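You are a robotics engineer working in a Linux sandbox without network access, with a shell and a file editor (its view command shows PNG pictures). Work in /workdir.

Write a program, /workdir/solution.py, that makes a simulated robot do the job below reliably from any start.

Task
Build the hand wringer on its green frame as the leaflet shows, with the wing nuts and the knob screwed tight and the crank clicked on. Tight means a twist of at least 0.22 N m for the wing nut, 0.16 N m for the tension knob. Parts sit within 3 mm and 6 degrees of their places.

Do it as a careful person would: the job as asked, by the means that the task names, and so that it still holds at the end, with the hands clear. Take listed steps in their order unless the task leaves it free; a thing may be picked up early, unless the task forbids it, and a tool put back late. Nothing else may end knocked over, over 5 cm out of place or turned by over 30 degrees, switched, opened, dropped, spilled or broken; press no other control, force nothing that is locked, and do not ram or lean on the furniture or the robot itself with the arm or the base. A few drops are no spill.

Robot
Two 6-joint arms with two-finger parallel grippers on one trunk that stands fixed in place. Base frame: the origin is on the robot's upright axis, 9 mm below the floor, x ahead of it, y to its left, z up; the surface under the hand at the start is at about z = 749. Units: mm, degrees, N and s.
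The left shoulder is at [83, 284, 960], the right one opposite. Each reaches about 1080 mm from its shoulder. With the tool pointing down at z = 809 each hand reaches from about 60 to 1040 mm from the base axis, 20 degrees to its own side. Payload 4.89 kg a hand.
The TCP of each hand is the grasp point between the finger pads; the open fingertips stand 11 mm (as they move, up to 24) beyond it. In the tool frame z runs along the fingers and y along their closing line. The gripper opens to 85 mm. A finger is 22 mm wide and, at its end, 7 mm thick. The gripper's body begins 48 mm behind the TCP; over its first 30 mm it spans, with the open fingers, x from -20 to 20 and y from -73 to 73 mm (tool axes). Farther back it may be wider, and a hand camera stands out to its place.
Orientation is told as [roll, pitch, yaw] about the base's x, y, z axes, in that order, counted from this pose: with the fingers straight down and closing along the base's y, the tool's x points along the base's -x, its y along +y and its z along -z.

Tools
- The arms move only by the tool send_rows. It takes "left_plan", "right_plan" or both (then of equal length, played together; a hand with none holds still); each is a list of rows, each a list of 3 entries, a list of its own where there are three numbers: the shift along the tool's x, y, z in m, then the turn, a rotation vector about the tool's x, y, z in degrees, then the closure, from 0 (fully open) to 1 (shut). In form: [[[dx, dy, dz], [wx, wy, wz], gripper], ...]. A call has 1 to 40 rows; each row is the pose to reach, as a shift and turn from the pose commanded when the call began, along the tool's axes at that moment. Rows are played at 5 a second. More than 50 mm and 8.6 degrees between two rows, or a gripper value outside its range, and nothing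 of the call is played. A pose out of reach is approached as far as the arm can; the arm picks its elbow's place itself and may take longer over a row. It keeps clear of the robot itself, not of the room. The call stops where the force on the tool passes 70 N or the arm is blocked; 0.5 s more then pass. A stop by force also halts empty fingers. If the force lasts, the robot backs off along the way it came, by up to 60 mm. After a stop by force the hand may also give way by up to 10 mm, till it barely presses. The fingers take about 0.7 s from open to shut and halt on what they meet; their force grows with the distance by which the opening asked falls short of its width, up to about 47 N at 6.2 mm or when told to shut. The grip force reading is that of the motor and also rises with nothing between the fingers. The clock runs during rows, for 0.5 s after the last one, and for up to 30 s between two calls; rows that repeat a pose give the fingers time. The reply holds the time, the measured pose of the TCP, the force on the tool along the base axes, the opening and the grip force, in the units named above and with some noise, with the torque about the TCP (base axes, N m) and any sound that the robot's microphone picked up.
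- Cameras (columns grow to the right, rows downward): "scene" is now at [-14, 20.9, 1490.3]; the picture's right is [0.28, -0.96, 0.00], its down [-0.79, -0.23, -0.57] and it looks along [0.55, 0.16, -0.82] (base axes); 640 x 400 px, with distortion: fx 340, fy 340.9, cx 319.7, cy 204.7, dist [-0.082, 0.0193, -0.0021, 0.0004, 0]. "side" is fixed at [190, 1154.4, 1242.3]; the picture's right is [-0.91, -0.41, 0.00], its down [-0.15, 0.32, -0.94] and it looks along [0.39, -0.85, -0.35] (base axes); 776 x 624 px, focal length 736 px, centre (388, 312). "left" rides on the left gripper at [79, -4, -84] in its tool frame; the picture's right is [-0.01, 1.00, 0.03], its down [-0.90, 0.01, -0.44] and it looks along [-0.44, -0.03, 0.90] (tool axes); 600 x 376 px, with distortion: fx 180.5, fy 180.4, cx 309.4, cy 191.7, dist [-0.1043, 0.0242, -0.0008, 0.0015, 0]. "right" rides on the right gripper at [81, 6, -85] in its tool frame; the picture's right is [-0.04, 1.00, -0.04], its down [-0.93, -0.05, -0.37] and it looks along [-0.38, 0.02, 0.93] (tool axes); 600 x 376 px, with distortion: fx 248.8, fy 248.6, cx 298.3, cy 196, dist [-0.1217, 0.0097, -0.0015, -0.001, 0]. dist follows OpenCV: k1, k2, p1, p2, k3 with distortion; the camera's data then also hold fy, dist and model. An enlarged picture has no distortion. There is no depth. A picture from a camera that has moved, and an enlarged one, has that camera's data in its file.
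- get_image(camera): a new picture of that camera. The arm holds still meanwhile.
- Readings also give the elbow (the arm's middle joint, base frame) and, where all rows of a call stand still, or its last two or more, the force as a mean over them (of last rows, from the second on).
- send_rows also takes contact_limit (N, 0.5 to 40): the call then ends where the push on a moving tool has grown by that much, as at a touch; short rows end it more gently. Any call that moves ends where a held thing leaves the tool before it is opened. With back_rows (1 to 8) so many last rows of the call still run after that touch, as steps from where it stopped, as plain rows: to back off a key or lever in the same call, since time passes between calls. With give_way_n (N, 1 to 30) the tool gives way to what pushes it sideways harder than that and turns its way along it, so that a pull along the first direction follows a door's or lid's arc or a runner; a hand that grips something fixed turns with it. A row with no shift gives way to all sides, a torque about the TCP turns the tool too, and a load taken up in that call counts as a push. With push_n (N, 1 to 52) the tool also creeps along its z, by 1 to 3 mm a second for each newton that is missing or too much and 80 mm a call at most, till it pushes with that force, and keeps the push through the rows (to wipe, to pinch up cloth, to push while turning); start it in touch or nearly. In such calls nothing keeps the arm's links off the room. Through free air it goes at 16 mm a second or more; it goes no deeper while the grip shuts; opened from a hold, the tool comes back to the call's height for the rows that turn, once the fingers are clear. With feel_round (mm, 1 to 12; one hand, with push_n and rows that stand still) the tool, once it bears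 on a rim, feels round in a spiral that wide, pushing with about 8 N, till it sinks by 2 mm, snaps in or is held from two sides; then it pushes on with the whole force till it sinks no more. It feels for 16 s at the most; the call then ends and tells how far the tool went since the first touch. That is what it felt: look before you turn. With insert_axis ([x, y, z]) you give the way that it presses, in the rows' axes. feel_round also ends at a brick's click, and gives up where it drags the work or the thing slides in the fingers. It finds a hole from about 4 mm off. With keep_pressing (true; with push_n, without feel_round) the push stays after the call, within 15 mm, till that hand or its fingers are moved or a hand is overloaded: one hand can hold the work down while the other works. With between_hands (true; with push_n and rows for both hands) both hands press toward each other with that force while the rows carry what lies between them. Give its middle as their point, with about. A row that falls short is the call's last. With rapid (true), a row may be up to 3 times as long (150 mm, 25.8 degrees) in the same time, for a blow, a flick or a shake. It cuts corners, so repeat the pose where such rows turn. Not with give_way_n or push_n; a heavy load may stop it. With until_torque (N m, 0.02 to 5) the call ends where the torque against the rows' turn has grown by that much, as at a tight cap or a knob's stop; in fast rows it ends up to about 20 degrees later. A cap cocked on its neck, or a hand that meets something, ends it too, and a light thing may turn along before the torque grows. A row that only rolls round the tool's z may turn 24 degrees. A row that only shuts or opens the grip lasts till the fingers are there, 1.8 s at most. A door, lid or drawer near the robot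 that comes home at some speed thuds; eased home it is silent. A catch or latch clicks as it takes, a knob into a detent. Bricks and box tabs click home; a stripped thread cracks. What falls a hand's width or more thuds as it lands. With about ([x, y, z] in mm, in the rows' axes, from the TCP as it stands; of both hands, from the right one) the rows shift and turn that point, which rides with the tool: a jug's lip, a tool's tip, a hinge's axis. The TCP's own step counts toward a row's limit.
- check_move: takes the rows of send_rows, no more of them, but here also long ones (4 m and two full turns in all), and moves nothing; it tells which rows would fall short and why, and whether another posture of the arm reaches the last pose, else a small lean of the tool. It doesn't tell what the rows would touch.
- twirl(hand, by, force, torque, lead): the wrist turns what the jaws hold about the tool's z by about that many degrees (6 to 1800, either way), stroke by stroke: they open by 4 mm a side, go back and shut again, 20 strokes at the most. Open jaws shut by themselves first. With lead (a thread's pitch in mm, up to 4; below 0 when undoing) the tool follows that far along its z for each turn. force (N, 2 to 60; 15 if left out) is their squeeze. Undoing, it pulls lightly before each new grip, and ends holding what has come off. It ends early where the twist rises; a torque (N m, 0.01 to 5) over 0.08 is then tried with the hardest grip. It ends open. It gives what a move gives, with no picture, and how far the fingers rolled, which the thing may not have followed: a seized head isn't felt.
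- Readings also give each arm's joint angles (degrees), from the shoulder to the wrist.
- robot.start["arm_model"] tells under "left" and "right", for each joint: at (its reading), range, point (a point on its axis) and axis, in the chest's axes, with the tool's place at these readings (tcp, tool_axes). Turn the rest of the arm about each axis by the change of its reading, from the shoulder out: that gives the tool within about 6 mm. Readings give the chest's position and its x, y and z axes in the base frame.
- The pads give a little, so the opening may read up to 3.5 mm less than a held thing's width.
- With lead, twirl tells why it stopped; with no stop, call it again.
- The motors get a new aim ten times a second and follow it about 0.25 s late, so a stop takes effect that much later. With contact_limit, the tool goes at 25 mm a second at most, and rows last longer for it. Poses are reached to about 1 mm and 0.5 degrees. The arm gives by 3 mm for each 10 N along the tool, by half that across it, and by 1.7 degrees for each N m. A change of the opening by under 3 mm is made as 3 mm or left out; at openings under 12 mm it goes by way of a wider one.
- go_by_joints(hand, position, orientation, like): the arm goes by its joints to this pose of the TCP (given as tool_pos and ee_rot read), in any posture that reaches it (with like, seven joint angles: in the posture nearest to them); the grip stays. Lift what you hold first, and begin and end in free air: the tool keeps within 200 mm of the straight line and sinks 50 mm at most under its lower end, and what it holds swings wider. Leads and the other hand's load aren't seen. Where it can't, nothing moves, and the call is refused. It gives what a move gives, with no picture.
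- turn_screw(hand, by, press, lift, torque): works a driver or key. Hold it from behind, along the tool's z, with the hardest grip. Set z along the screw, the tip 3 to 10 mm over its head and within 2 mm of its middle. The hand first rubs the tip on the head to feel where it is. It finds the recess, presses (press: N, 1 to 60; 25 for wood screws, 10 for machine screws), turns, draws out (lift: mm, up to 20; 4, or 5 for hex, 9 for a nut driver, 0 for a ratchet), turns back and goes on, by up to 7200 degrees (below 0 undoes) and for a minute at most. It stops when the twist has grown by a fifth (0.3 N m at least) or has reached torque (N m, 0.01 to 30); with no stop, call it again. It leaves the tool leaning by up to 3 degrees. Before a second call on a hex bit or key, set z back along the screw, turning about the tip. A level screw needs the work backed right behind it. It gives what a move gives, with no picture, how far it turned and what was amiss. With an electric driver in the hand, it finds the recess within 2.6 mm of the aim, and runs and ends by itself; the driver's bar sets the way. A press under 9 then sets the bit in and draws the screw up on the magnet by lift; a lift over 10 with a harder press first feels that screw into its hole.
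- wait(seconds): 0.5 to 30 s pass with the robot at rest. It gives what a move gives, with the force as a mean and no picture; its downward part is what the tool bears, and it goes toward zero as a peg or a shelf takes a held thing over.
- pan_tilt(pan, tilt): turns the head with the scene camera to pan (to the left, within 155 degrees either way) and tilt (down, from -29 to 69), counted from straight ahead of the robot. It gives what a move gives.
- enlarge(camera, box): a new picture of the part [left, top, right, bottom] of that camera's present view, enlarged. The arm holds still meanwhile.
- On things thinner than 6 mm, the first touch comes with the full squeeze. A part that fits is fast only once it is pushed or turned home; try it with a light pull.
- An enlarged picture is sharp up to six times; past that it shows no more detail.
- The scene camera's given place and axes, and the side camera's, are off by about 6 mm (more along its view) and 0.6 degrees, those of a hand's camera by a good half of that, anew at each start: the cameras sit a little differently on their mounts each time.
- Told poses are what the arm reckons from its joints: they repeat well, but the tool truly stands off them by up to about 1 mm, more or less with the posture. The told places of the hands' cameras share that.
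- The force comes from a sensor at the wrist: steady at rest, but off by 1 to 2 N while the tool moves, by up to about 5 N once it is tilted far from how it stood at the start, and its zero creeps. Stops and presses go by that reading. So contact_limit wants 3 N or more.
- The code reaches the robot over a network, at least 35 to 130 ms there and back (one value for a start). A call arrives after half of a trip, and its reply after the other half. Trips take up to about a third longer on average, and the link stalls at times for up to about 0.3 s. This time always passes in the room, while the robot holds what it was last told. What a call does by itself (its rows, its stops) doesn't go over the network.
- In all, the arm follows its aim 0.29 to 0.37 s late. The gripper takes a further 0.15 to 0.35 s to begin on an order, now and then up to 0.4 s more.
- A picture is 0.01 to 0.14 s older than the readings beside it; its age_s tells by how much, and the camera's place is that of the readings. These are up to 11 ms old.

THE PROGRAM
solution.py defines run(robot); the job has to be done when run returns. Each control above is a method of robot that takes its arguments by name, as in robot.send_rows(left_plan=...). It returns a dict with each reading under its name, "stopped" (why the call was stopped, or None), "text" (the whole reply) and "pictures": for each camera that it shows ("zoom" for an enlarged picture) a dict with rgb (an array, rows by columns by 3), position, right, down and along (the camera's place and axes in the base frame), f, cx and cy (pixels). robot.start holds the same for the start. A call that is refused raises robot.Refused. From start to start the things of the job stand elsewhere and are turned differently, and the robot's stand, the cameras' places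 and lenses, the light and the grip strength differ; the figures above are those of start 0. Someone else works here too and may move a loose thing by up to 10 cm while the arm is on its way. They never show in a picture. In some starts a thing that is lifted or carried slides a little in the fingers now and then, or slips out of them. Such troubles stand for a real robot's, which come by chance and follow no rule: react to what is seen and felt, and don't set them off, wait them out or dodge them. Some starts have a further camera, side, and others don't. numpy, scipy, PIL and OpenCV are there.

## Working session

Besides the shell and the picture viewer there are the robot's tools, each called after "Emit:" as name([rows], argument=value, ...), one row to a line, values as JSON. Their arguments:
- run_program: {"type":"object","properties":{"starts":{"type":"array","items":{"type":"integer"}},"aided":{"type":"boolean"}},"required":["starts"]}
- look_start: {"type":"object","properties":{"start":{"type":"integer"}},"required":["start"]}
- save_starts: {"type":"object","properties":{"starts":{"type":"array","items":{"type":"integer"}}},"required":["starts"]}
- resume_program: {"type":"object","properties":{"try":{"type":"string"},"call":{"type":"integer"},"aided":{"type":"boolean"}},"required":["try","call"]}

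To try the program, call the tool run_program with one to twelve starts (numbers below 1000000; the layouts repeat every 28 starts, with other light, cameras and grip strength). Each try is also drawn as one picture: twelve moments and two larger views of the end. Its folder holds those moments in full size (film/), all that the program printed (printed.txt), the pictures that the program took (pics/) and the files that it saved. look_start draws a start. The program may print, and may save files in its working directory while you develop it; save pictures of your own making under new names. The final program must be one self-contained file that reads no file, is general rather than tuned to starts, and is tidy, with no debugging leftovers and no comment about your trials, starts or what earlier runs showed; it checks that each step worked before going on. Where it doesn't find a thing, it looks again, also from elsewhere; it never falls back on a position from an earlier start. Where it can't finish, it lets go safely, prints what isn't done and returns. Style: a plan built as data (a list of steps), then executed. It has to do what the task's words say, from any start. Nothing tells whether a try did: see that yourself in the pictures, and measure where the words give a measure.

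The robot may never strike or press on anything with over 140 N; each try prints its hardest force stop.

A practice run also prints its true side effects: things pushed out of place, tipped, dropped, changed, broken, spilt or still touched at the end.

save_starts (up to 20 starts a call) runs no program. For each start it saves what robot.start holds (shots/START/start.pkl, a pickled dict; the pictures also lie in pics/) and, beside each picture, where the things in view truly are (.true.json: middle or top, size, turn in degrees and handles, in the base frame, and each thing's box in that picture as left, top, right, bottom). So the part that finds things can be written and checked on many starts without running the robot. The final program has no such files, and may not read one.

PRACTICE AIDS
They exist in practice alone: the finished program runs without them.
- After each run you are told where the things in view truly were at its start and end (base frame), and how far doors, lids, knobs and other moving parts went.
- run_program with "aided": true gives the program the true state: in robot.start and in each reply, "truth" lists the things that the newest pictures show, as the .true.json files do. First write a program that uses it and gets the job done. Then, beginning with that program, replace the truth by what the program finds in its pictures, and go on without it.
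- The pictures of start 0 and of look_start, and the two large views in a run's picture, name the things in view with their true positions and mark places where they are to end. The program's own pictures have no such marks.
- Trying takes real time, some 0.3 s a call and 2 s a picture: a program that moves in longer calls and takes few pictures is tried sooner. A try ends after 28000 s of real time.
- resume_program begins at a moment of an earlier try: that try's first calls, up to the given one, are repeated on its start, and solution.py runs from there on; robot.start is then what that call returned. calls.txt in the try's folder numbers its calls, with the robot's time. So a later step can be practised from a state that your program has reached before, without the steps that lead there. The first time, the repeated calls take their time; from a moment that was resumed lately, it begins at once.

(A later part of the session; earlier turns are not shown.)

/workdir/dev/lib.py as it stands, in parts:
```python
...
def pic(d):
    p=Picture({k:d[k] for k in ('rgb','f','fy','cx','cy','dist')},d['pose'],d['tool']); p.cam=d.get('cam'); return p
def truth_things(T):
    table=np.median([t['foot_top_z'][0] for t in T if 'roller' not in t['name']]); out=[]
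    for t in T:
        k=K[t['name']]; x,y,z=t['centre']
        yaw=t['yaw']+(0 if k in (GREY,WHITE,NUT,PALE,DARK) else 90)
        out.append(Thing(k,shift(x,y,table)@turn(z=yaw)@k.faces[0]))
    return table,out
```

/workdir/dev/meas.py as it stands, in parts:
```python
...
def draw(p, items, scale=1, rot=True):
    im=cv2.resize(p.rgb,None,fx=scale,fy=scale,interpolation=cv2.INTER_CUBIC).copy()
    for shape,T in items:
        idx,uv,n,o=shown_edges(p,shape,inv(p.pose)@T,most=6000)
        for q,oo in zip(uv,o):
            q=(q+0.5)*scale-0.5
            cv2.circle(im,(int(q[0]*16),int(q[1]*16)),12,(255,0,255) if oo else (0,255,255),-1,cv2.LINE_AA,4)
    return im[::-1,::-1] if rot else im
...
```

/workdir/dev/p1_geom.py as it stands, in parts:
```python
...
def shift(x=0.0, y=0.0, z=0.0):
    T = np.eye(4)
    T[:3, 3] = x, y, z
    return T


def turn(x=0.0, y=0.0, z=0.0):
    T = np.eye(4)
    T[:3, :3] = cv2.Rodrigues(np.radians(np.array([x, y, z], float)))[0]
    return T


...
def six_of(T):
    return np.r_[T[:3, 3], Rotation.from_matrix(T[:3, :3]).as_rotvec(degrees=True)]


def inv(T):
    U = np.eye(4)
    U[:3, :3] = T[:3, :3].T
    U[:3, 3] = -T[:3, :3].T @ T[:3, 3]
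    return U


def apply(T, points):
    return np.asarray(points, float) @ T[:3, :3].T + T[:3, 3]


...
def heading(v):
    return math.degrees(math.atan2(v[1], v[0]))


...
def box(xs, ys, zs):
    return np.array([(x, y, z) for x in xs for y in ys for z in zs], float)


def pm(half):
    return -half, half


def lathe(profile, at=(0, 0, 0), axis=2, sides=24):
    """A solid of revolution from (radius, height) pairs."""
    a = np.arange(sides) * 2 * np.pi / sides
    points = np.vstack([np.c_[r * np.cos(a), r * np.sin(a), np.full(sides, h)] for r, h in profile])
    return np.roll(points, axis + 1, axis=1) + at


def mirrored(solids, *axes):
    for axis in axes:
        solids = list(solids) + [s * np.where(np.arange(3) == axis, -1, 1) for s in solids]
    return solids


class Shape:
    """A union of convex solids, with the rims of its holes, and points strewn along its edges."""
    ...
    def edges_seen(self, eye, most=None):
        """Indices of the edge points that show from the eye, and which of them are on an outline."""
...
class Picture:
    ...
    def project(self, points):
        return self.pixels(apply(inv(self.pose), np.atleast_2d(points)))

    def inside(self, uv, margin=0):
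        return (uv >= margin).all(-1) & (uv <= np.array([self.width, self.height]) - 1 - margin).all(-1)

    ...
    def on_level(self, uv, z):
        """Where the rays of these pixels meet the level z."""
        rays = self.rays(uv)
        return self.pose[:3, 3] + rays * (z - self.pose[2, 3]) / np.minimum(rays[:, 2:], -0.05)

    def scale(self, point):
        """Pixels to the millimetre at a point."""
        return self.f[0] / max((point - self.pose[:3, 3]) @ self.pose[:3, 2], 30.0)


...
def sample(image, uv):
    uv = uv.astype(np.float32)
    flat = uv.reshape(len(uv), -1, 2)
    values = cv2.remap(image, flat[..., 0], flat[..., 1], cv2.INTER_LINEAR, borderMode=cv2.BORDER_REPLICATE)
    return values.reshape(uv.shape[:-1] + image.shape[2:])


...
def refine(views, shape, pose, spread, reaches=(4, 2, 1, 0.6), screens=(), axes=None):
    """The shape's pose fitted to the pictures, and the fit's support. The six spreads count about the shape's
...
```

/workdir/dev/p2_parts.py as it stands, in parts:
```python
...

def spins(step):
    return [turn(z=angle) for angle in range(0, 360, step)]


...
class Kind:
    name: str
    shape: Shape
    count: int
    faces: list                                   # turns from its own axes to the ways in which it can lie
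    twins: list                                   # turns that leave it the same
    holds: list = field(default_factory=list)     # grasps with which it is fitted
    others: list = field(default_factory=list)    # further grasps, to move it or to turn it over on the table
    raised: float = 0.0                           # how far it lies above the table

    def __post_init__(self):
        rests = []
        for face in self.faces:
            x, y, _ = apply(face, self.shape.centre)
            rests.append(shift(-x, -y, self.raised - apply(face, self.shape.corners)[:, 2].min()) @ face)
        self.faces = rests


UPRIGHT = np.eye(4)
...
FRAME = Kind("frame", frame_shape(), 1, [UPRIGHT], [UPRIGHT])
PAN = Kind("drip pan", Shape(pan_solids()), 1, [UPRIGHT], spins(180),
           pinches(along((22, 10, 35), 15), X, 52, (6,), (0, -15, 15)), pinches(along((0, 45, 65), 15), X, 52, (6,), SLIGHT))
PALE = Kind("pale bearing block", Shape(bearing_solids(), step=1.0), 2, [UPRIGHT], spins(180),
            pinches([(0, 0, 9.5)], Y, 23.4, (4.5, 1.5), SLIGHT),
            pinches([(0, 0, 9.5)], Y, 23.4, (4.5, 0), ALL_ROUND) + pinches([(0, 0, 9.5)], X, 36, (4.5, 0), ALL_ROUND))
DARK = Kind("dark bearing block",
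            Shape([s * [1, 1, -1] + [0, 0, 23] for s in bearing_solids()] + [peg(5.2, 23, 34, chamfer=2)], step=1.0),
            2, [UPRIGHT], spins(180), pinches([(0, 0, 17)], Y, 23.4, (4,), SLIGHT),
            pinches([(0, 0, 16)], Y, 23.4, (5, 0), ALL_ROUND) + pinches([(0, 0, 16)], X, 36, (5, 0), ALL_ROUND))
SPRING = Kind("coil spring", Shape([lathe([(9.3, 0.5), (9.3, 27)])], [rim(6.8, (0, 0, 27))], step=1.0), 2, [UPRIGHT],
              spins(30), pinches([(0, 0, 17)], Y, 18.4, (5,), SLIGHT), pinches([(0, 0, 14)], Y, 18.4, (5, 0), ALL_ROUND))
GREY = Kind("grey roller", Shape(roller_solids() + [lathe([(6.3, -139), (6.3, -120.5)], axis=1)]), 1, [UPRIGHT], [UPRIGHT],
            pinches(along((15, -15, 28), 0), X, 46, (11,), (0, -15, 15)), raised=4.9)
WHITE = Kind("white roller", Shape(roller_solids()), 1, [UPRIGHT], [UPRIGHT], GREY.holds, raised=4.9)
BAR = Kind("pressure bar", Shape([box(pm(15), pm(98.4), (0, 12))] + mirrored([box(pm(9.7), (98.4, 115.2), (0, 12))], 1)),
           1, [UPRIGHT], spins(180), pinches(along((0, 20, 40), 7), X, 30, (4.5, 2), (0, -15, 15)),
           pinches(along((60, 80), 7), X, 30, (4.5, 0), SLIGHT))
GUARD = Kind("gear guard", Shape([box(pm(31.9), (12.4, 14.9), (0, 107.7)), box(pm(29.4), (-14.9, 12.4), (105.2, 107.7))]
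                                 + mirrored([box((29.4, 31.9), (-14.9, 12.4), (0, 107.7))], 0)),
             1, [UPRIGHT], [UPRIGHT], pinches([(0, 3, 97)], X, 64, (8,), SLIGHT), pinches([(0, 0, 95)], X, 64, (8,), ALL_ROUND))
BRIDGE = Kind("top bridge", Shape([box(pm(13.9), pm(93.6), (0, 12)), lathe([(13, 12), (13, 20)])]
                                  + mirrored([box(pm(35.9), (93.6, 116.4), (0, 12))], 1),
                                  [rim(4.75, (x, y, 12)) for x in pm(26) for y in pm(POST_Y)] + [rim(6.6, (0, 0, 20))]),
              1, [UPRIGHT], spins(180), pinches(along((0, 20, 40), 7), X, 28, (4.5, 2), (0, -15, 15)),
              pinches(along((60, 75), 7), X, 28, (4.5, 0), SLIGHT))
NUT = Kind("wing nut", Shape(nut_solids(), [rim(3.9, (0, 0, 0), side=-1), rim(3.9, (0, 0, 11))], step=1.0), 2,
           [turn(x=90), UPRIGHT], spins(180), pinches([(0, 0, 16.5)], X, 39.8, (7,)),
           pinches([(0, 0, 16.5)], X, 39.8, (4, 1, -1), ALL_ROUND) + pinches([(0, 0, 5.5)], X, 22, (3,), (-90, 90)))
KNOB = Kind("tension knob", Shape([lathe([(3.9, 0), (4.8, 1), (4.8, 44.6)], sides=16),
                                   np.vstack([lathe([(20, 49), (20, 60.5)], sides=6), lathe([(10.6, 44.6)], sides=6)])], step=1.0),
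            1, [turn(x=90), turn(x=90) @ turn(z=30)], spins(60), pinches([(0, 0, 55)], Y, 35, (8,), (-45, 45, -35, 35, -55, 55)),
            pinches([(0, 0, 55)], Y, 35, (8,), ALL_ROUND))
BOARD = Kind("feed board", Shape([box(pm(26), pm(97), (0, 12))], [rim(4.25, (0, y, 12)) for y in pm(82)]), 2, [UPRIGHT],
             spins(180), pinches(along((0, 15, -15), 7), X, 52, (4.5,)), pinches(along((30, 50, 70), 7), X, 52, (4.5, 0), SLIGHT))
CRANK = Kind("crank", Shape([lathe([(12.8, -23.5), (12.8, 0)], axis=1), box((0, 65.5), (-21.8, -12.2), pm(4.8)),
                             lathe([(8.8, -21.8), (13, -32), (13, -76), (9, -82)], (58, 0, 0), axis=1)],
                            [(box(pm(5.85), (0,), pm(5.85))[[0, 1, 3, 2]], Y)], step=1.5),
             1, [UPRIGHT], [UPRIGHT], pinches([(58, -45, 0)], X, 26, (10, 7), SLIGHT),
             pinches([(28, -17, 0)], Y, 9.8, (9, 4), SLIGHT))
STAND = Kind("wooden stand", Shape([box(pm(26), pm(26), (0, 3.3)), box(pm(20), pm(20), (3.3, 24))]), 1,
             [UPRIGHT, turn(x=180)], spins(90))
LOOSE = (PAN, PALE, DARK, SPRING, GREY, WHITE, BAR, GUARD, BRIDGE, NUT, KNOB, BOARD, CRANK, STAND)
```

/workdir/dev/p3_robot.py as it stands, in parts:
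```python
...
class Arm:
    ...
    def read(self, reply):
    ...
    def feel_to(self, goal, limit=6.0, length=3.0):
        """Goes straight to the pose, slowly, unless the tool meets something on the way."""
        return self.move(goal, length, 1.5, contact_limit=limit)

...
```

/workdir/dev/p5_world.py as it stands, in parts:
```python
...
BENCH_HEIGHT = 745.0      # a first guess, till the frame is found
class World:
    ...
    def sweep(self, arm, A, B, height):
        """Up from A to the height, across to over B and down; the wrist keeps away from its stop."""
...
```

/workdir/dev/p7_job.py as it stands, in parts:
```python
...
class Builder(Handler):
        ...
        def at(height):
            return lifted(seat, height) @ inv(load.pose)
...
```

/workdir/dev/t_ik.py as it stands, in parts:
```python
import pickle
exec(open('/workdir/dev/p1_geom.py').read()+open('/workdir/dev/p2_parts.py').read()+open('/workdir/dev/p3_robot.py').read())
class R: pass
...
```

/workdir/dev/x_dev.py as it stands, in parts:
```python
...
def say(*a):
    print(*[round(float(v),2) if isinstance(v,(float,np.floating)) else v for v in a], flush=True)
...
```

```bash
cd /workdir/dev; python3 - <<'E'
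import re
s=open('p2_parts.py').read()
s=s.replace('''    shape: Shape
    count: int
''','''    paints: str                                   # of its solids, in order; the last one is for all the rest
    shape: Shape
    count: int
''')
for name,p in (("frame","green"),("drip pan","steel"),("pale bearing block","wood"),("coil spring","steel"),("grey roller","grey steel"),("white roller","white steel"),
 ("pressure bar","brown"),("gear guard","red"),("top bridge","green"),("wing nut","brass"),("tension knob","steel black"),("feed board","wood"),("crank","red red wood"),("wooden stand","wood")):
    s=s.replace(f'Kind("{name}", ',f'Kind("{name}", "{p}", ')
s=s.replace('Kind("dark bearing block",','Kind("dark bearing block", "brown",')
s=s.replace('''def spins(step):''','''def leaflet_shape():
    lean = turn(y=30)
    cells = [box((0,), (y, y + 134.4), (z, z + 87))[[0, 1, 3, 2]] for y in (-201.6, -67.2, 67.2) for z in (8, 95, 182)]
    return Shape([apply(lean, box((0, 2), pm(210), (0, 297)))], [(apply(lean, cell), -lean[:3, 0]) for cell in cells], step=6.0)


def spins(step):''')
s=s.replace('''LOOSE = (PAN, PALE, DARK, SPRING, GREY, WHITE, BAR, GUARD, BRIDGE, NUT, KNOB, BOARD, CRANK, STAND)''',
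'''CRADLE = Kind("cradle", "wood", Shape([box(pm(5), pm(49), (0, 6))] + mirrored([box(pm(72), (49, 61), (0, 6))], 1)), 1,
              [UPRIGHT], spins(180))
LEAFLET = Kind("leaflet", "paper", leaflet_shape(), 1, [UPRIGHT], [UPRIGHT])
LOOSE = (GUARD, BRIDGE, CRANK, BOARD, BAR, GREY, WHITE, PAN, KNOB, STAND, DARK, NUT, PALE, SPRING)''')
open('p2_parts.py','w').write(s)
E
cat > p4_see.py <<'E'


# ---------------------------------------------------------------- finding things in pictures

PAINTS = {      # brightness, red over green and green over blue against the table's (logarithms), and their spreads
    "table": ((-0.1, 0.0, 0.0), (0.25, 0.035, 0.045)),
    "green": ((-0.45, -0.45, -0.05), (0.4, 0.16, 0.11)),
    "red": ((-0.7, 0.85, 0.0), (0.45, 0.3, 0.3)),
    "brass": ((-0.3, 0.15, 0.7), (0.35, 0.1, 0.25)),
    "wood": ((-0.3, 0.19, 0.28), (0.35, 0.09, 0.13)),
    "brown": ((-0.85, 0.26, 0.1), (0.33, 0.16, 0.13)),
    "black": ((-1.2, -0.05, -0.08), (0.35, 0.1, 0.1)),
    "steel": ((-0.25, -0.06, -0.12), (0.45, 0.05, 0.06)),
    "grey": ((-0.35, -0.07, -0.15), (0.2, 0.06, 0.05)),
    "white": ((0.35, -0.05, -0.08), (0.2, 0.06, 0.05)),
    "paper": ((0.0, -0.08, -0.12), (0.35, 0.07, 0.06))}


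def tones(rgb):
    r, g, b = np.moveaxis(np.log(rgb.astype(np.float32) + 8), -1, 0)
    return np.stack([(r + g + b) / 3, r - g, g - b], -1)


def likeness(colours, paint):
    middle, spread = np.float32(PAINTS[paint])
    return np.exp(-0.5 * (((colours - middle) / spread) ** 2).sum(-1))


class Overhead(Picture):
    """A picture redrawn as if its camera looked straight down, with maps of the paints and of the edges' directions."""

    def __init__(self, picture, level, low, high, screens):
        eye, size = picture.pose[:3, 3], np.array([picture.width, picture.height])
        seen = picture.on_level(box((0, 0.5, 1), (0, 0.5, 1), (0,))[:, :2] * size, level)
        self.source, self.level, self.grain = picture, level, max(0.6, 1 / picture.scale(seen[4]))
        low, high = np.maximum(low, seen[:, :2].min(0)), np.minimum(high, seen[:, :2].max(0))
        high = np.maximum(high, low + 30)
        xs, ys = np.meshgrid(np.arange(low[0], high[0], self.grain), np.arange(high[1], low[1], -self.grain))
        uv = picture.project(np.c_[xs.ravel(), ys.ravel(), np.full(xs.size, level)]).reshape(xs.shape + (2,))
        super().__init__({"rgb": sample(picture.rgb, uv), "f": (eye[2] - level) / self.grain,
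                          "cx": (eye[0] - low[0]) / self.grain, "cy": (high[1] - eye[1]) / self.grain}, shift(*eye) @ turn(x=180))
        self.open = picture.inside(uv, 2).astype(np.float32)
        for shape, pose in screens:
            self.cover(shape, pose)
        colours = tones(cv2.GaussianBlur(self.rgb, (0, 0), 0.7))
        plain = colours[(self.open > 0) & (np.abs(colours[..., 1:] - 0.1) < 0.2).all(-1)]
        colours -= np.median(plain, axis=0) if len(plain) else 0
        bare = 4 * likeness(colours, "table") + 0.03
        self.maps = {paint: 1 / (1 + bare / (likeness(colours, paint) + 1e-9)) for paint in PAINTS}
        gx, gy = (cv2.Sobel(self.smooth, cv2.CV_32F, *order, scale=1 / 8) for order in ((1, 0), (0, 1)))
        energy = (gx * gx + gy * gy).sum(-1) + 30
        self.maps["straight"] = cv2.GaussianBlur((gx * gx - gy * gy).sum(-1) / energy, (0, 0), 1)
        self.maps["slanted"] = cv2.GaussianBlur((2 * gx * gy).sum(-1) / energy, (0, 0), 1)

    def outlines(self, shape, pose, origin=0, step=1):
        below = [s for s in (apply(pose, solid) for solid in shape.solids) if s[:, 2].max() < self.pose[2, 3] - 5]
        return [cv2.convexHull(((self.project(s) - origin) / step * 16).astype(np.int32)) for s in below]

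    def cover(self, shape, pose):
        """Leaves out what this shape takes up."""
        taken = np.zeros(self.open.shape, np.uint8)
        for outline in self.outlines(shape, pose):
            cv2.fillConvexPoly(taken, outline, 1, shift=4)
        self.open[cv2.dilate(taken, None, iterations=math.ceil(1.5 / self.grain)) > 0] = 0

    def blots(self, kind, most):
        """The places that look most like the kind's paint, with their strengths."""
        radius = min(kind.shape.radius, 70) / self.grain
        paint = self.maps[kind.paints.split()[-1 if kind is KNOB else 0]] * self.open
        blur = [cv2.blur(cv2.blur(paint, (n, n)), (n, n)) for n in (2 * round(k * radius) + 1 for k in (0.35, 1.2))]
        strength, found = blur[0] - 0.7 * blur[1], []
        for _ in range(most):
            _, best, _, uv = cv2.minMaxLoc(strength)
            if best > 0.08:
                found.append((best, self.on_level(uv, self.level + apply(kind.faces[0], kind.shape.centre)[2])[0, :2]))
                cv2.circle(strength, uv, round(1.2 * radius), 0, -1)
        return found

    def stencils(self, kind, pose, origin, step, size):
        """What the maps should hold where the thing has this pose."""
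        paints = kind.paints.split()
        layers = {name: np.zeros((size, size), np.float32) for name in paints + ["open", "straight", "slanted"]}
        for k, outline in enumerate(self.outlines(kind.shape, pose, origin, step)):
            for name in (paints[min(k, len(paints) - 1)], "open"):
                cv2.fillConvexPoly(layers[name], outline, 1, shift=4)
        body = layers["open"]
        ring = cv2.dilate(body, None, iterations=1 + math.ceil(4 / (step * self.grain))) - cv2.dilate(body, None)
        area = sum(layers[name].sum() for name in set(paints)) + 1e-6
        for name in set(paints):
            layers[name] = (layers[name] - 0.7 * ring * layers[name].sum() / (ring.sum() + 1e-6)) / area
        body /= body.sum() + 1e-6
        index, outline = kind.shape.edges_seen(apply(inv(pose), self.pose[:3, 3]), 250)
        points = kind.shape.points[index]
        uv = self.project(apply(pose, points))
        along = self.project(apply(pose, points + kind.shape.along[index])) - uv
        weight = np.linalg.norm(along, axis=1) * kind.shape.weight[index] * np.where(outline, 1, 0.5)
        angle = 2 * np.arctan2(along[:, 1], along[:, 0])
        u, v = np.clip(np.round((uv - origin) / step).astype(int), 0, size - 1).T
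        np.add.at(layers["straight"], (v, u), -np.cos(angle) * weight / weight.sum())
        np.add.at(layers["slanted"], (v, u), -np.sin(angle) * weight / weight.sum())
        return layers

    def match(self, kind, poses, reach=0.0):
        """Slides the thing up to reach over the table from each of the poses, which share their middle. Returns,
        for each, the best score (up to 1), the pose with it and the share of the thing that is in view."""
        step = max(1, round(kind.shape.radius / 45 / self.grain)) if reach else 1
        uv = self.project(np.vstack([apply(pose, box(*zip(kind.shape.low, kind.shape.high))) for pose in poses]))
        slack = math.ceil(reach / self.grain / step)
        size = math.ceil((np.ptp(uv, axis=0).max() + 12 / self.grain) / step) + 4
        corner = np.round((uv.min(0) + uv.max(0) - size * step) / 2)
        across = size + 2 * slack

        def window(image):
            return cv2.warpAffine(image, np.c_[np.eye(2), slack * step - corner], (across * step,) * 2, flags=cv2.INTER_NEAREST)
        windows, shown, found = {}, window(self.open), []
        for pose in poses:
            layers = self.stencils(kind, pose, corner + (step - 1) / 2, step, size)
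            for name in layers.keys() - windows.keys():
                windows[name] = cv2.resize(shown if name == "open" else window(self.maps[name]) * shown,
                                           (across, across), interpolation=cv2.INTER_AREA)
            total = sum(cv2.matchTemplate(windows[name], layer, cv2.TM_CCORR) for name, layer in layers.items() if name != "open")
            _, score, _, (u, v) = cv2.minMaxLoc(total)
            share = (windows["open"][v:v + size, u:u + size] * layers["open"]).sum()
            mm = step / self.scale(apply(pose, kind.shape.centre))
            found.append((score / 2, shift((u - slack) * mm, (slack - v) * mm) @ pose, share))
        return found


def lying(kind, faces, spot, level):
    """The poses, all round, in which a thing may lie at the spot."""
    poses = []
    for face in faces:
        alike = sum(abs((face @ twin @ inv(face))[2, 2] - 1) < 1e-6 for twin in kind.twins)
        count = math.ceil(360 / alike / np.clip(400 / kind.shape.radius, 4, 15))
        poses += [shift(*spot, level) @ turn(z=k * 360 / alike / count) @ face for k in range(count)]
    return poses


def rate(views, kind, pose):
    """How well the views bear out that the thing is there."""
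    found = [view.match(kind, [pose])[0] for view in views]
    return sum(score for score, _, _ in found) / max(sum(share for _, _, share in found), 0.8)


def sightings(views, kind, faces, spread, screens, most=4):
    """The poses, best first and with their scores, in which the views may show a thing of this kind."""
    blots = [(strength / view.grain ** 0.3, spot, view) for view in views for strength, spot in view.blots(kind, most)]
    found, tried = [], []
    for _, spot, view in sorted(blots, key=lambda blot: -blot[0]):
        near = min(kind.shape.radius, 70)
        if len(tried) >= 2 * most or sum(np.linalg.norm(spot - other) < near for other in tried) >= 2:
            continue
        tried.append(spot)
        _, pose, _ = max(view.match(kind, lying(kind, faces, spot, view.level), 0.6 * kind.shape.radius + 8), key=lambda m: m[0])
        middle = apply(pose, kind.shape.centre)
        showing = [v for v in views if v.source.inside(v.source.project(middle), -near * v.source.scale(middle))[0]]
        reach = 2 * max(view.grain, kind.shape.radius / 45)
        pose, support = refine([v.source for v in showing], kind.shape, pose, spread, (reach + 2, reach, 2), screens)
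        found.append((rate(showing, kind, pose), pose, support))
    return sorted(found, key=lambda f: -f[0])
E
echo "p1_geom.py p2_parts.py p3_robot.py p4_see.py p5_world.py p6_hand.py p7_job.py" > PARTS
cat > t_see0.py <<'E'
exec(open('lib.py').read())
ims=[]
for run in sorted(glob.glob('../runs/017_*')):
    d=pickle.load(open(run+'/sweep.pkl','rb')); table,things=truth_things(d['truth'])
    p=pic(d['pics'][6]); t0=time.time()
    v=Overhead(p,BENCH_HEIGHT,(150,-900),(1700,900),[])
    items=[]
    for kind in (FRAME,LEAFLET):
        f=sightings([v],kind,kind.faces,(10,10,.1,.05,.05,5),items)
        say(run[-3:],kind.name,[round(x[0],2) for x in f],f[0][2],six_of(f[0][1]),table,time.time()-t0)
        items.append((kind.shape,f[0][1])); v.cover(*items[-1])
    ims.append(draw(p,items,rot=False))
Image.fromarray(np.vstack([np.hstack(ims[i:i+3]) for i in range(0,12,3)])).save('/tmp/a.png')
E
python3 t_see0.py
```

```text
101 frame [np.float32(0.57), 0.3, np.float32(0.19), 0.18] 0.73 [573.68 115.45 744.99  -0.     0.01  -4.51] 736.0 3.45
101 leaflet [np.float32(0.19), np.float32(0.18), 0.15, np.float32(0.03)] 0.32 [367.83 468.74 746.01   0.     0.   -81.1 ] 736.0 5.07
102 frame [np.float32(0.61), np.float32(0.61), np.float32(0.23), np.float32(0.19)] 0.78 [556.13 272.52 745.     0.01   0.     0.27] 738.0 2.87
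102 leaflet [np.float32(0.33), np.float32(0.3), np.float32(0.2), np.float32(0.19)] 0.37 [ 434.24 -360.07  745.96    0.02   -0.02   91.69] 738.0 4.25
103 frame [np.float32(0.25), np.float32(0.17), np.float32(0.14), np.float32(0.06)] 0.18 [ 361.39 -429.45  745.     -0.      0.     27.7 ] 746.0 3.51
103 leaflet [np.float32(0.13), 0.13, np.float32(0.12), np.float32(0.11)] 0.43 [477.35  48.24 746.01  -0.01   0.   166.76] 746.0 5.1
104 frame [np.float32(0.64), np.float32(0.63), np.float32(0.63), np.float32(0.57)] 0.8 [788.41 264.76 745.01   0.    -0.     4.91] 743.0 3.04
104 leaflet [0.24, np.float32(0.23), np.float32(0.22), np.float32(0.11)] 0.27 [ 249.45 -580.08  746.     -0.     -0.     42.72] 743.0 4.37
105 frame [np.float32(0.59), np.float32(0.59), np.float32(0.2), np.float32(0.2)] 0.82 [701.78 251.65 745.     0.    -0.    -3.49] 748.0 3.42
105 leaflet [np.float32(0.25), np.float32(0.23), np.float32(0.21), np.float32(0.2)] 0.43 [ 488.76  649.84  746.     -0.01    0.   -115.53] 748.0 4.83
106 frame [np.float32(0.44), np.float32(0.2), 0.16, 0.13] 0.59 [ 793.63  204.35  745.     -0.     -0.   -176.7 ] 749.0 3.14
106 leaflet [np.float32(0.3), 0.28, 0.28, np.float32(0.09)] 0.76 [ 458.58  302.21  746.07    0.08    0.   -174.32] 749.0 4.57
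107 frame [np.float32(0.62), np.float32(0.62), np.float32(0.59), np.float32(0.22)] 0.81 [473.51 209.91 744.99   0.     0.01   2.12] 736.0 2.04
107 leaflet [np.float32(0.25), np.float32(0.25), 0.18, 0.15] 0.5 [ 385.11 -400.46  746.06   -0.03    0.03   92.68] 736.0 3.71
108 frame [np.float32(0.58), np.float32(0.58), np.float32(0.53), np.float32(0.21)] 0.75 [506.88 145.47 744.99   0.     0.01  -3.83] 731.0 3.26
108 leaflet [0.23, 0.23, 0.23, np.float32(0.21)] 0.27 [207.73  12.67 746.01  -0.01   0.   179.87] 731.0 4.76
109 frame [np.float32(0.56), np.float32(0.2), np.float32(0.19), np.float32(0.12)] 0.77 [734.78 229.2  744.99   0.01   0.     5.49] 740.0 3.54
109 leaflet [np.float32(0.38), np.float32(0.3), np.float32(0.17), np.float32(0.07)] 0.37 [ 485.75 -277.27  746.01    0.02    0.   -173.67] 740.0 5.17
110 frame [np.float32(0.51), np.float32(0.35), np.float32(0.22), np.float32(0.2)] 0.6 [559.66 219.78 744.99  -0.     0.01  -1.48] 733.0 1.92
110 leaflet [np.float32(0.2), np.float32(0.17), np.float32(0.16), np.float32(0.11)] 0.22 [359.64 462.96 746.     0.     0.   141.89] 733.0 3.6
111 frame [np.float32(0.22), np.float32(0.21), np.float32(0.19), np.float32(0.17)] 0.1 [ 668.99 -463.76  745.     -0.     -0.    -89.92] 737.0 3.31
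111 leaflet [0.27, np.float32(0.22), np.float32(0.19), np.float32(0.12)] 0.45 [ 362.3  -456.65  746.01   -0.01    0.01  107.5 ] 737.0 4.85
112 frame [np.float32(0.2), 0.14, 0.13, 0.11] 0.17 [ 379.88 -404.65  745.      0.     -0.     79.35] 749.0 3.15
112 leaflet [np.float32(0.23), np.float32(0.2), 0.19, np.float32(0.18)] 0.18 [ 182.2  -575.09  745.99    0.     -0.01   37.89] 749.0 4.59
```

View /tmp/a.png

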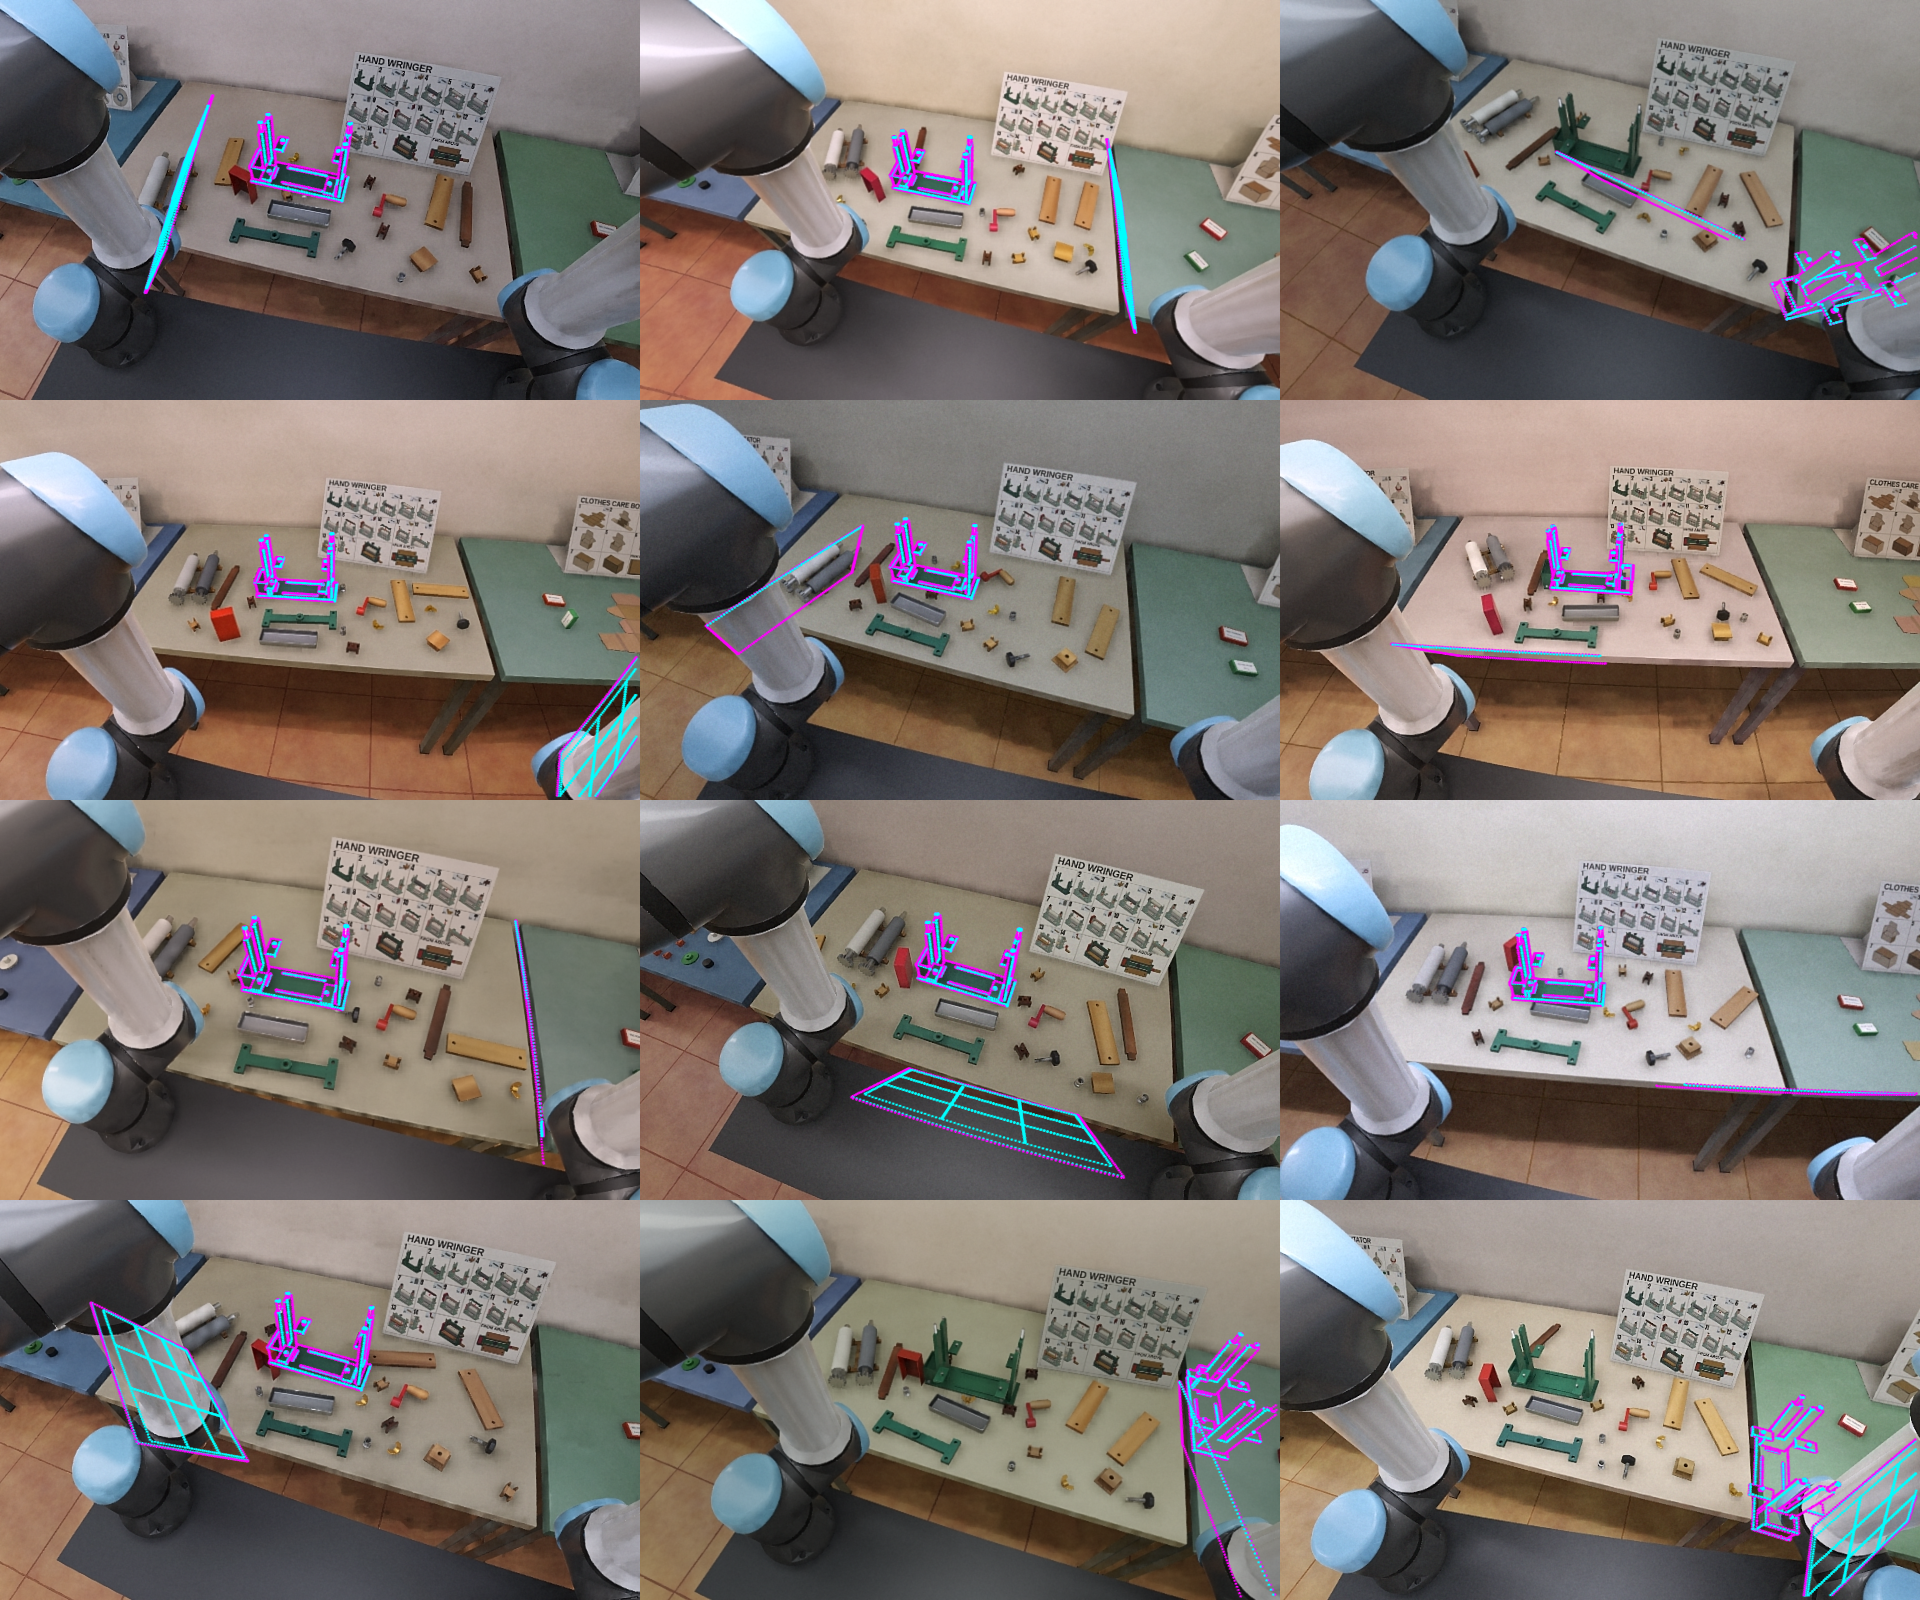

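```bash
cd /workdir/dev; python3 - <<'E'
s=open('p4_see.py').read()
s=s.replace(''',
    "paper": ((0.0, -0.08, -0.12), (0.35, 0.07, 0.06))}''','}')
a=s.index('    def __init__(self, picture, level'); b=s.index('    def outlines')
s=s[:a]+'''    def __init__(self, picture, space, screens):
        eye, size = picture.pose[:3, 3], np.array([picture.width, picture.height])
        self.source, self.level, self.low, self.high = picture, space[:, 2].min(), space[:, :2].min(0), space[:, :2].max(0)
        seen = picture.on_level(box((0, 0.5, 1), (0, 0.5, 1), (0,))[:, :2] * size, self.level)
        self.grain = max(0.6, 1 / picture.scale(seen[4]))
        cast = eye + (space - eye) * (eye[2] - self.level) / np.maximum(eye[2] - space[:, 2:], 20)
        low = np.maximum(cast.min(0), seen.min(0))
        high = np.maximum(np.minimum(cast.max(0), seen.max(0)), low + 30)
        xs, ys = np.meshgrid(np.arange(low[0], high[0], self.grain), np.arange(high[1], low[1], -self.grain))
        ground = np.stack([xs, ys, np.full(xs.shape, self.level)], -1)
        uv = picture.project(ground.reshape(-1, 3)).reshape(xs.shape + (2,))
        super().__init__({"rgb": sample(picture.rgb, uv), "f": (eye[2] - self.level) / self.grain,
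                          "cx": (eye[0] - low[0]) / self.grain, "cy": (high[1] - eye[1]) / self.grain}, shift(*eye) @ turn(x=180))
        self.open = picture.inside(uv, 2).astype(np.float32)
        for shape, pose in screens:
            self.cover(shape, pose)
        colours = tones(cv2.GaussianBlur(self.rgb, (0, 0), 0.7))
        plain = colours[(self.open > 0) & self.within(ground) & (np.abs(colours[..., 1:] - 0.1) < 0.22).all(-1)]
        colours -= np.median(plain, axis=0) if len(plain) else 0
        bare = 4 * likeness(colours, "table") + 0.03
        self.maps = {paint: 1 / (1 + bare / (likeness(colours, paint) + 1e-9)) for paint in PAINTS}
        gx, gy = (cv2.Sobel(self.smooth, cv2.CV_32F, *order, scale=1 / 8) for order in ((1, 0), (0, 1)))
        energy = (gx * gx + gy * gy).sum(-1) + 30
        self.maps["straight"] = cv2.GaussianBlur((gx * gx - gy * gy).sum(-1) / energy, (0, 0), 1)
        self.maps["slanted"] = cv2.GaussianBlur((2 * gx * gy).sum(-1) / energy, (0, 0), 1)
        self.maps["print"] = np.clip(4 * cv2.blur(1 - 30 / energy, (round(50 / self.grain),) * 2) - 0.6, 0, 1)

    def within(self, points):
        return ((points[..., :2] >= self.low) & (points[..., :2] <= self.high)).all(-1)

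'''+s[b:]
a=s.index('    def blots'); b=s.index('    def stencils')
s=s[:a]+'''    def blots(self, kind, most):
        """The places that look most like the kind's paint, with their strengths."""
        radius = min(kind.shape.radius, 1.5 * np.median(kind.shape.high - kind.shape.low)) / self.grain
        paint = self.maps[kind.paints.split()[0]] * self.open
        blur = [cv2.blur(cv2.blur(paint, (n, n)), (n, n)) for n in (2 * round(k * radius) + 1 for k in (0.35, 1.2))]
        strength, found = blur[0] - 0.7 * blur[1], []
        while len(found) < most and strength.max() > 0.06:
            _, best, _, uv = cv2.minMaxLoc(strength)
            cv2.circle(strength, uv, round(radius), 0, -1)
            spot = self.on_level(uv, self.level + apply(kind.faces[0], kind.shape.centre)[2])[0, :2]
            if self.within(spot):
                found.append((best, spot))
        return found

'''+s[b:]
s=s.replace('''    return poses


def rate''','''    return [pose for pose in poses if kind not in FACING or abs(heading(pose[:3, 0])) < 35]


def rate''')
open('p4_see.py','w').write(s)
s=open('p2_parts.py').read()
s=s.replace('LOOSE = (','FACING = (FRAME, LEAFLET)      # these face the robot\nLOOSE = (')
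s=s.replace('''KNOB = Kind("tension knob", "steel black", Shape([lathe([(3.9, 0), (4.8, 1), (4.8, 44.6)], sides=16),
                                   np.vstack([lathe([(20, 49), (20, 60.5)], sides=6), lathe([(10.6, 44.6)], sides=6)])], step=1.0),''',
'''KNOB = Kind("tension knob", "black steel",
            Shape([np.vstack([lathe([(20, 49), (20, 60.5)], sides=6), lathe([(10.6, 44.6)], sides=6)]),
                   lathe([(3.9, 0), (4.8, 1), (4.8, 44.6)], sides=16)], step=1.0),''')
open('p2_parts.py','w').write(s)
s=open('t_see0.py').read()
s=s.replace("Overhead(p,BENCH_HEIGHT,(150,-900),(1700,900),[])","Overhead(p,box((350,1150),(-400,600),(BENCH_HEIGHT,BENCH_HEIGHT+260)),[])").replace("round(x[0],2)","round(float(x[0]),2)")
open('t_see0.py','w').write(s)
E
python3 t_see0.py
```

```text
101 frame [0.59, 0.59, 0.12, 0.08] 0.71 [574.83 116.37 744.99  -0.     0.01  -4.48] 736.0 0.82Traceback (most recent call last):
  File "/workdir/dev/t_see0.py", line 9, in <module>
    f=sightings([v],kind,kind.faces,(10,10,.1,.05,.05,5),items)
  File "/tmp/_all.py", line 830, in sightings
    blots = [(strength / view.grain ** 0.3, spot, view) for view in views for strength, spot in view.blots(kind, most)]
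                                                                                                ~~~~~~~~~~^^^^^^^^^^^^
  File "/tmp/_all.py", line 751, in blots
    paint = self.maps[kind.paints.split()[0]] * self.open
            ~~~~~~~~~^^^^^^^^^^^^^^^^^^^^^^^^
KeyError: 'paper'
```

```bash
cd /workdir/dev; sed -i 's/"leaflet", "paper"/"leaflet", "print"/' p2_parts.py; python3 t_see0.py
```

```text
101 frame [0.59, 0.59, 0.12, 0.08] 0.71 [574.83 116.37 744.99  -0.     0.01  -4.48] 736.0 0.86
101 leaflet [0.45, 0.42, 0.3, 0.23] 0.65 [ 706.93 -173.39  746.     -0.     -0.     -5.96] 736.0 1.31
102 frame [0.6, 0.24, 0.23, 0.19] 0.78 [556.1  272.52 745.     0.01   0.     0.28] 738.0 0.67
102 leaflet [0.39, 0.39, 0.36, 0.25] 0.48 [746.52 -65.57 746.    -0.    -0.    -6.7 ] 738.0 1.06
103 frame [0.57, 0.57, 0.25, 0.22] 0.78 [606.06 270.57 745.     0.01   0.    -3.51] 746.0 0.75
103 leaflet [0.37, 0.37, 0.33, 0.25] 0.69 [765.8  -37.94 746.     0.    -0.     2.41] 746.0 1.18
104 frame [0.64, 0.63, 0.25, 0.23] 0.8 [788.8  264.9  745.01   0.    -0.     5.  ] 743.0 0.71
104 leaflet [0.34, 0.34, 0.31, 0.21] 0.33 [941.09  20.76 746.    -0.    -0.     6.47] 743.0 1.06
105 frame [0.62, 0.62, 0.14, 0.09] 0.82 [702.23 251.72 745.     0.    -0.    -3.47] 748.0 0.73
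105 leaflet [0.4, 0.34, 0.32, 0.23] 0.61 [841.52 -99.84 746.01   0.     0.    -1.13] 748.0 1.1
106 frame [0.53, 0.53, 0.15, 0.15] 0.64 [797.12 196.82 745.     0.01   0.     6.57] 749.0 0.67
106 leaflet [0.34, 0.32, 0.29, 0.25] 0.52 [991.09 -39.29 746.     0.    -0.    -4.62] 749.0 1.03
107 frame [0.62, 0.35, 0.27, 0.09] 0.82 [473.17 209.8  744.99   0.     0.01   1.92] 736.0 0.57
107 leaflet [0.41, 0.39, 0.25, 0.23] 0.83 [616.71  -0.78 745.99  -0.02  -0.    -0.29] 736.0 1.02
108 frame [0.59, 0.42, 0.28, 0.12] 0.76 [506.89 145.47 744.99   0.     0.01  -3.83] 731.0 0.8
108 leaflet [0.46, 0.46, 0.22, 0.2] 0.83 [ 660.36 -207.36  745.98    0.01   -0.     -3.39] 731.0 1.23
109 frame [0.57, 0.56, 0.21, 0.16] 0.8 [737.82 229.94 744.99   0.01   0.     5.9 ] 740.0 0.79
109 leaflet [0.41, 0.37, 0.35, 0.25] 0.62 [935.68  36.96 746.    -0.01   0.     1.48] 740.0 1.2
110 frame [0.55, 0.39, 0.19, 0.13] 0.62 [561.01 220.01 744.99   0.     0.01  -1.34] 733.0 0.6
110 leaflet [0.42, 0.38, 0.31, 0.25] 0.38 [ 737.18 -102.98  746.     -0.      0.     -2.6 ] 733.0 1.07
111 frame [0.51, 0.51, 0.3, 0.11] 0.81 [582.06 195.47 744.99   0.     0.01  -1.4 ] 737.0 0.81
111 leaflet [0.38, 0.38, 0.28, 0.21] 0.55 [ 724.42 -166.89  746.01   -0.01    0.      6.46] 737.0 1.22
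112 frame [0.53, 0.53, 0.12, 0.1] 0.79 [625.72 235.81 745.    -0.    -0.    -7.9 ] 749.0 0.75
112 leaflet [0.38, 0.33, 0.31, 0.19] 0.63 [ 710.93 -123.48  746.     -0.     -0.     -9.88] 749.0 1.15
```

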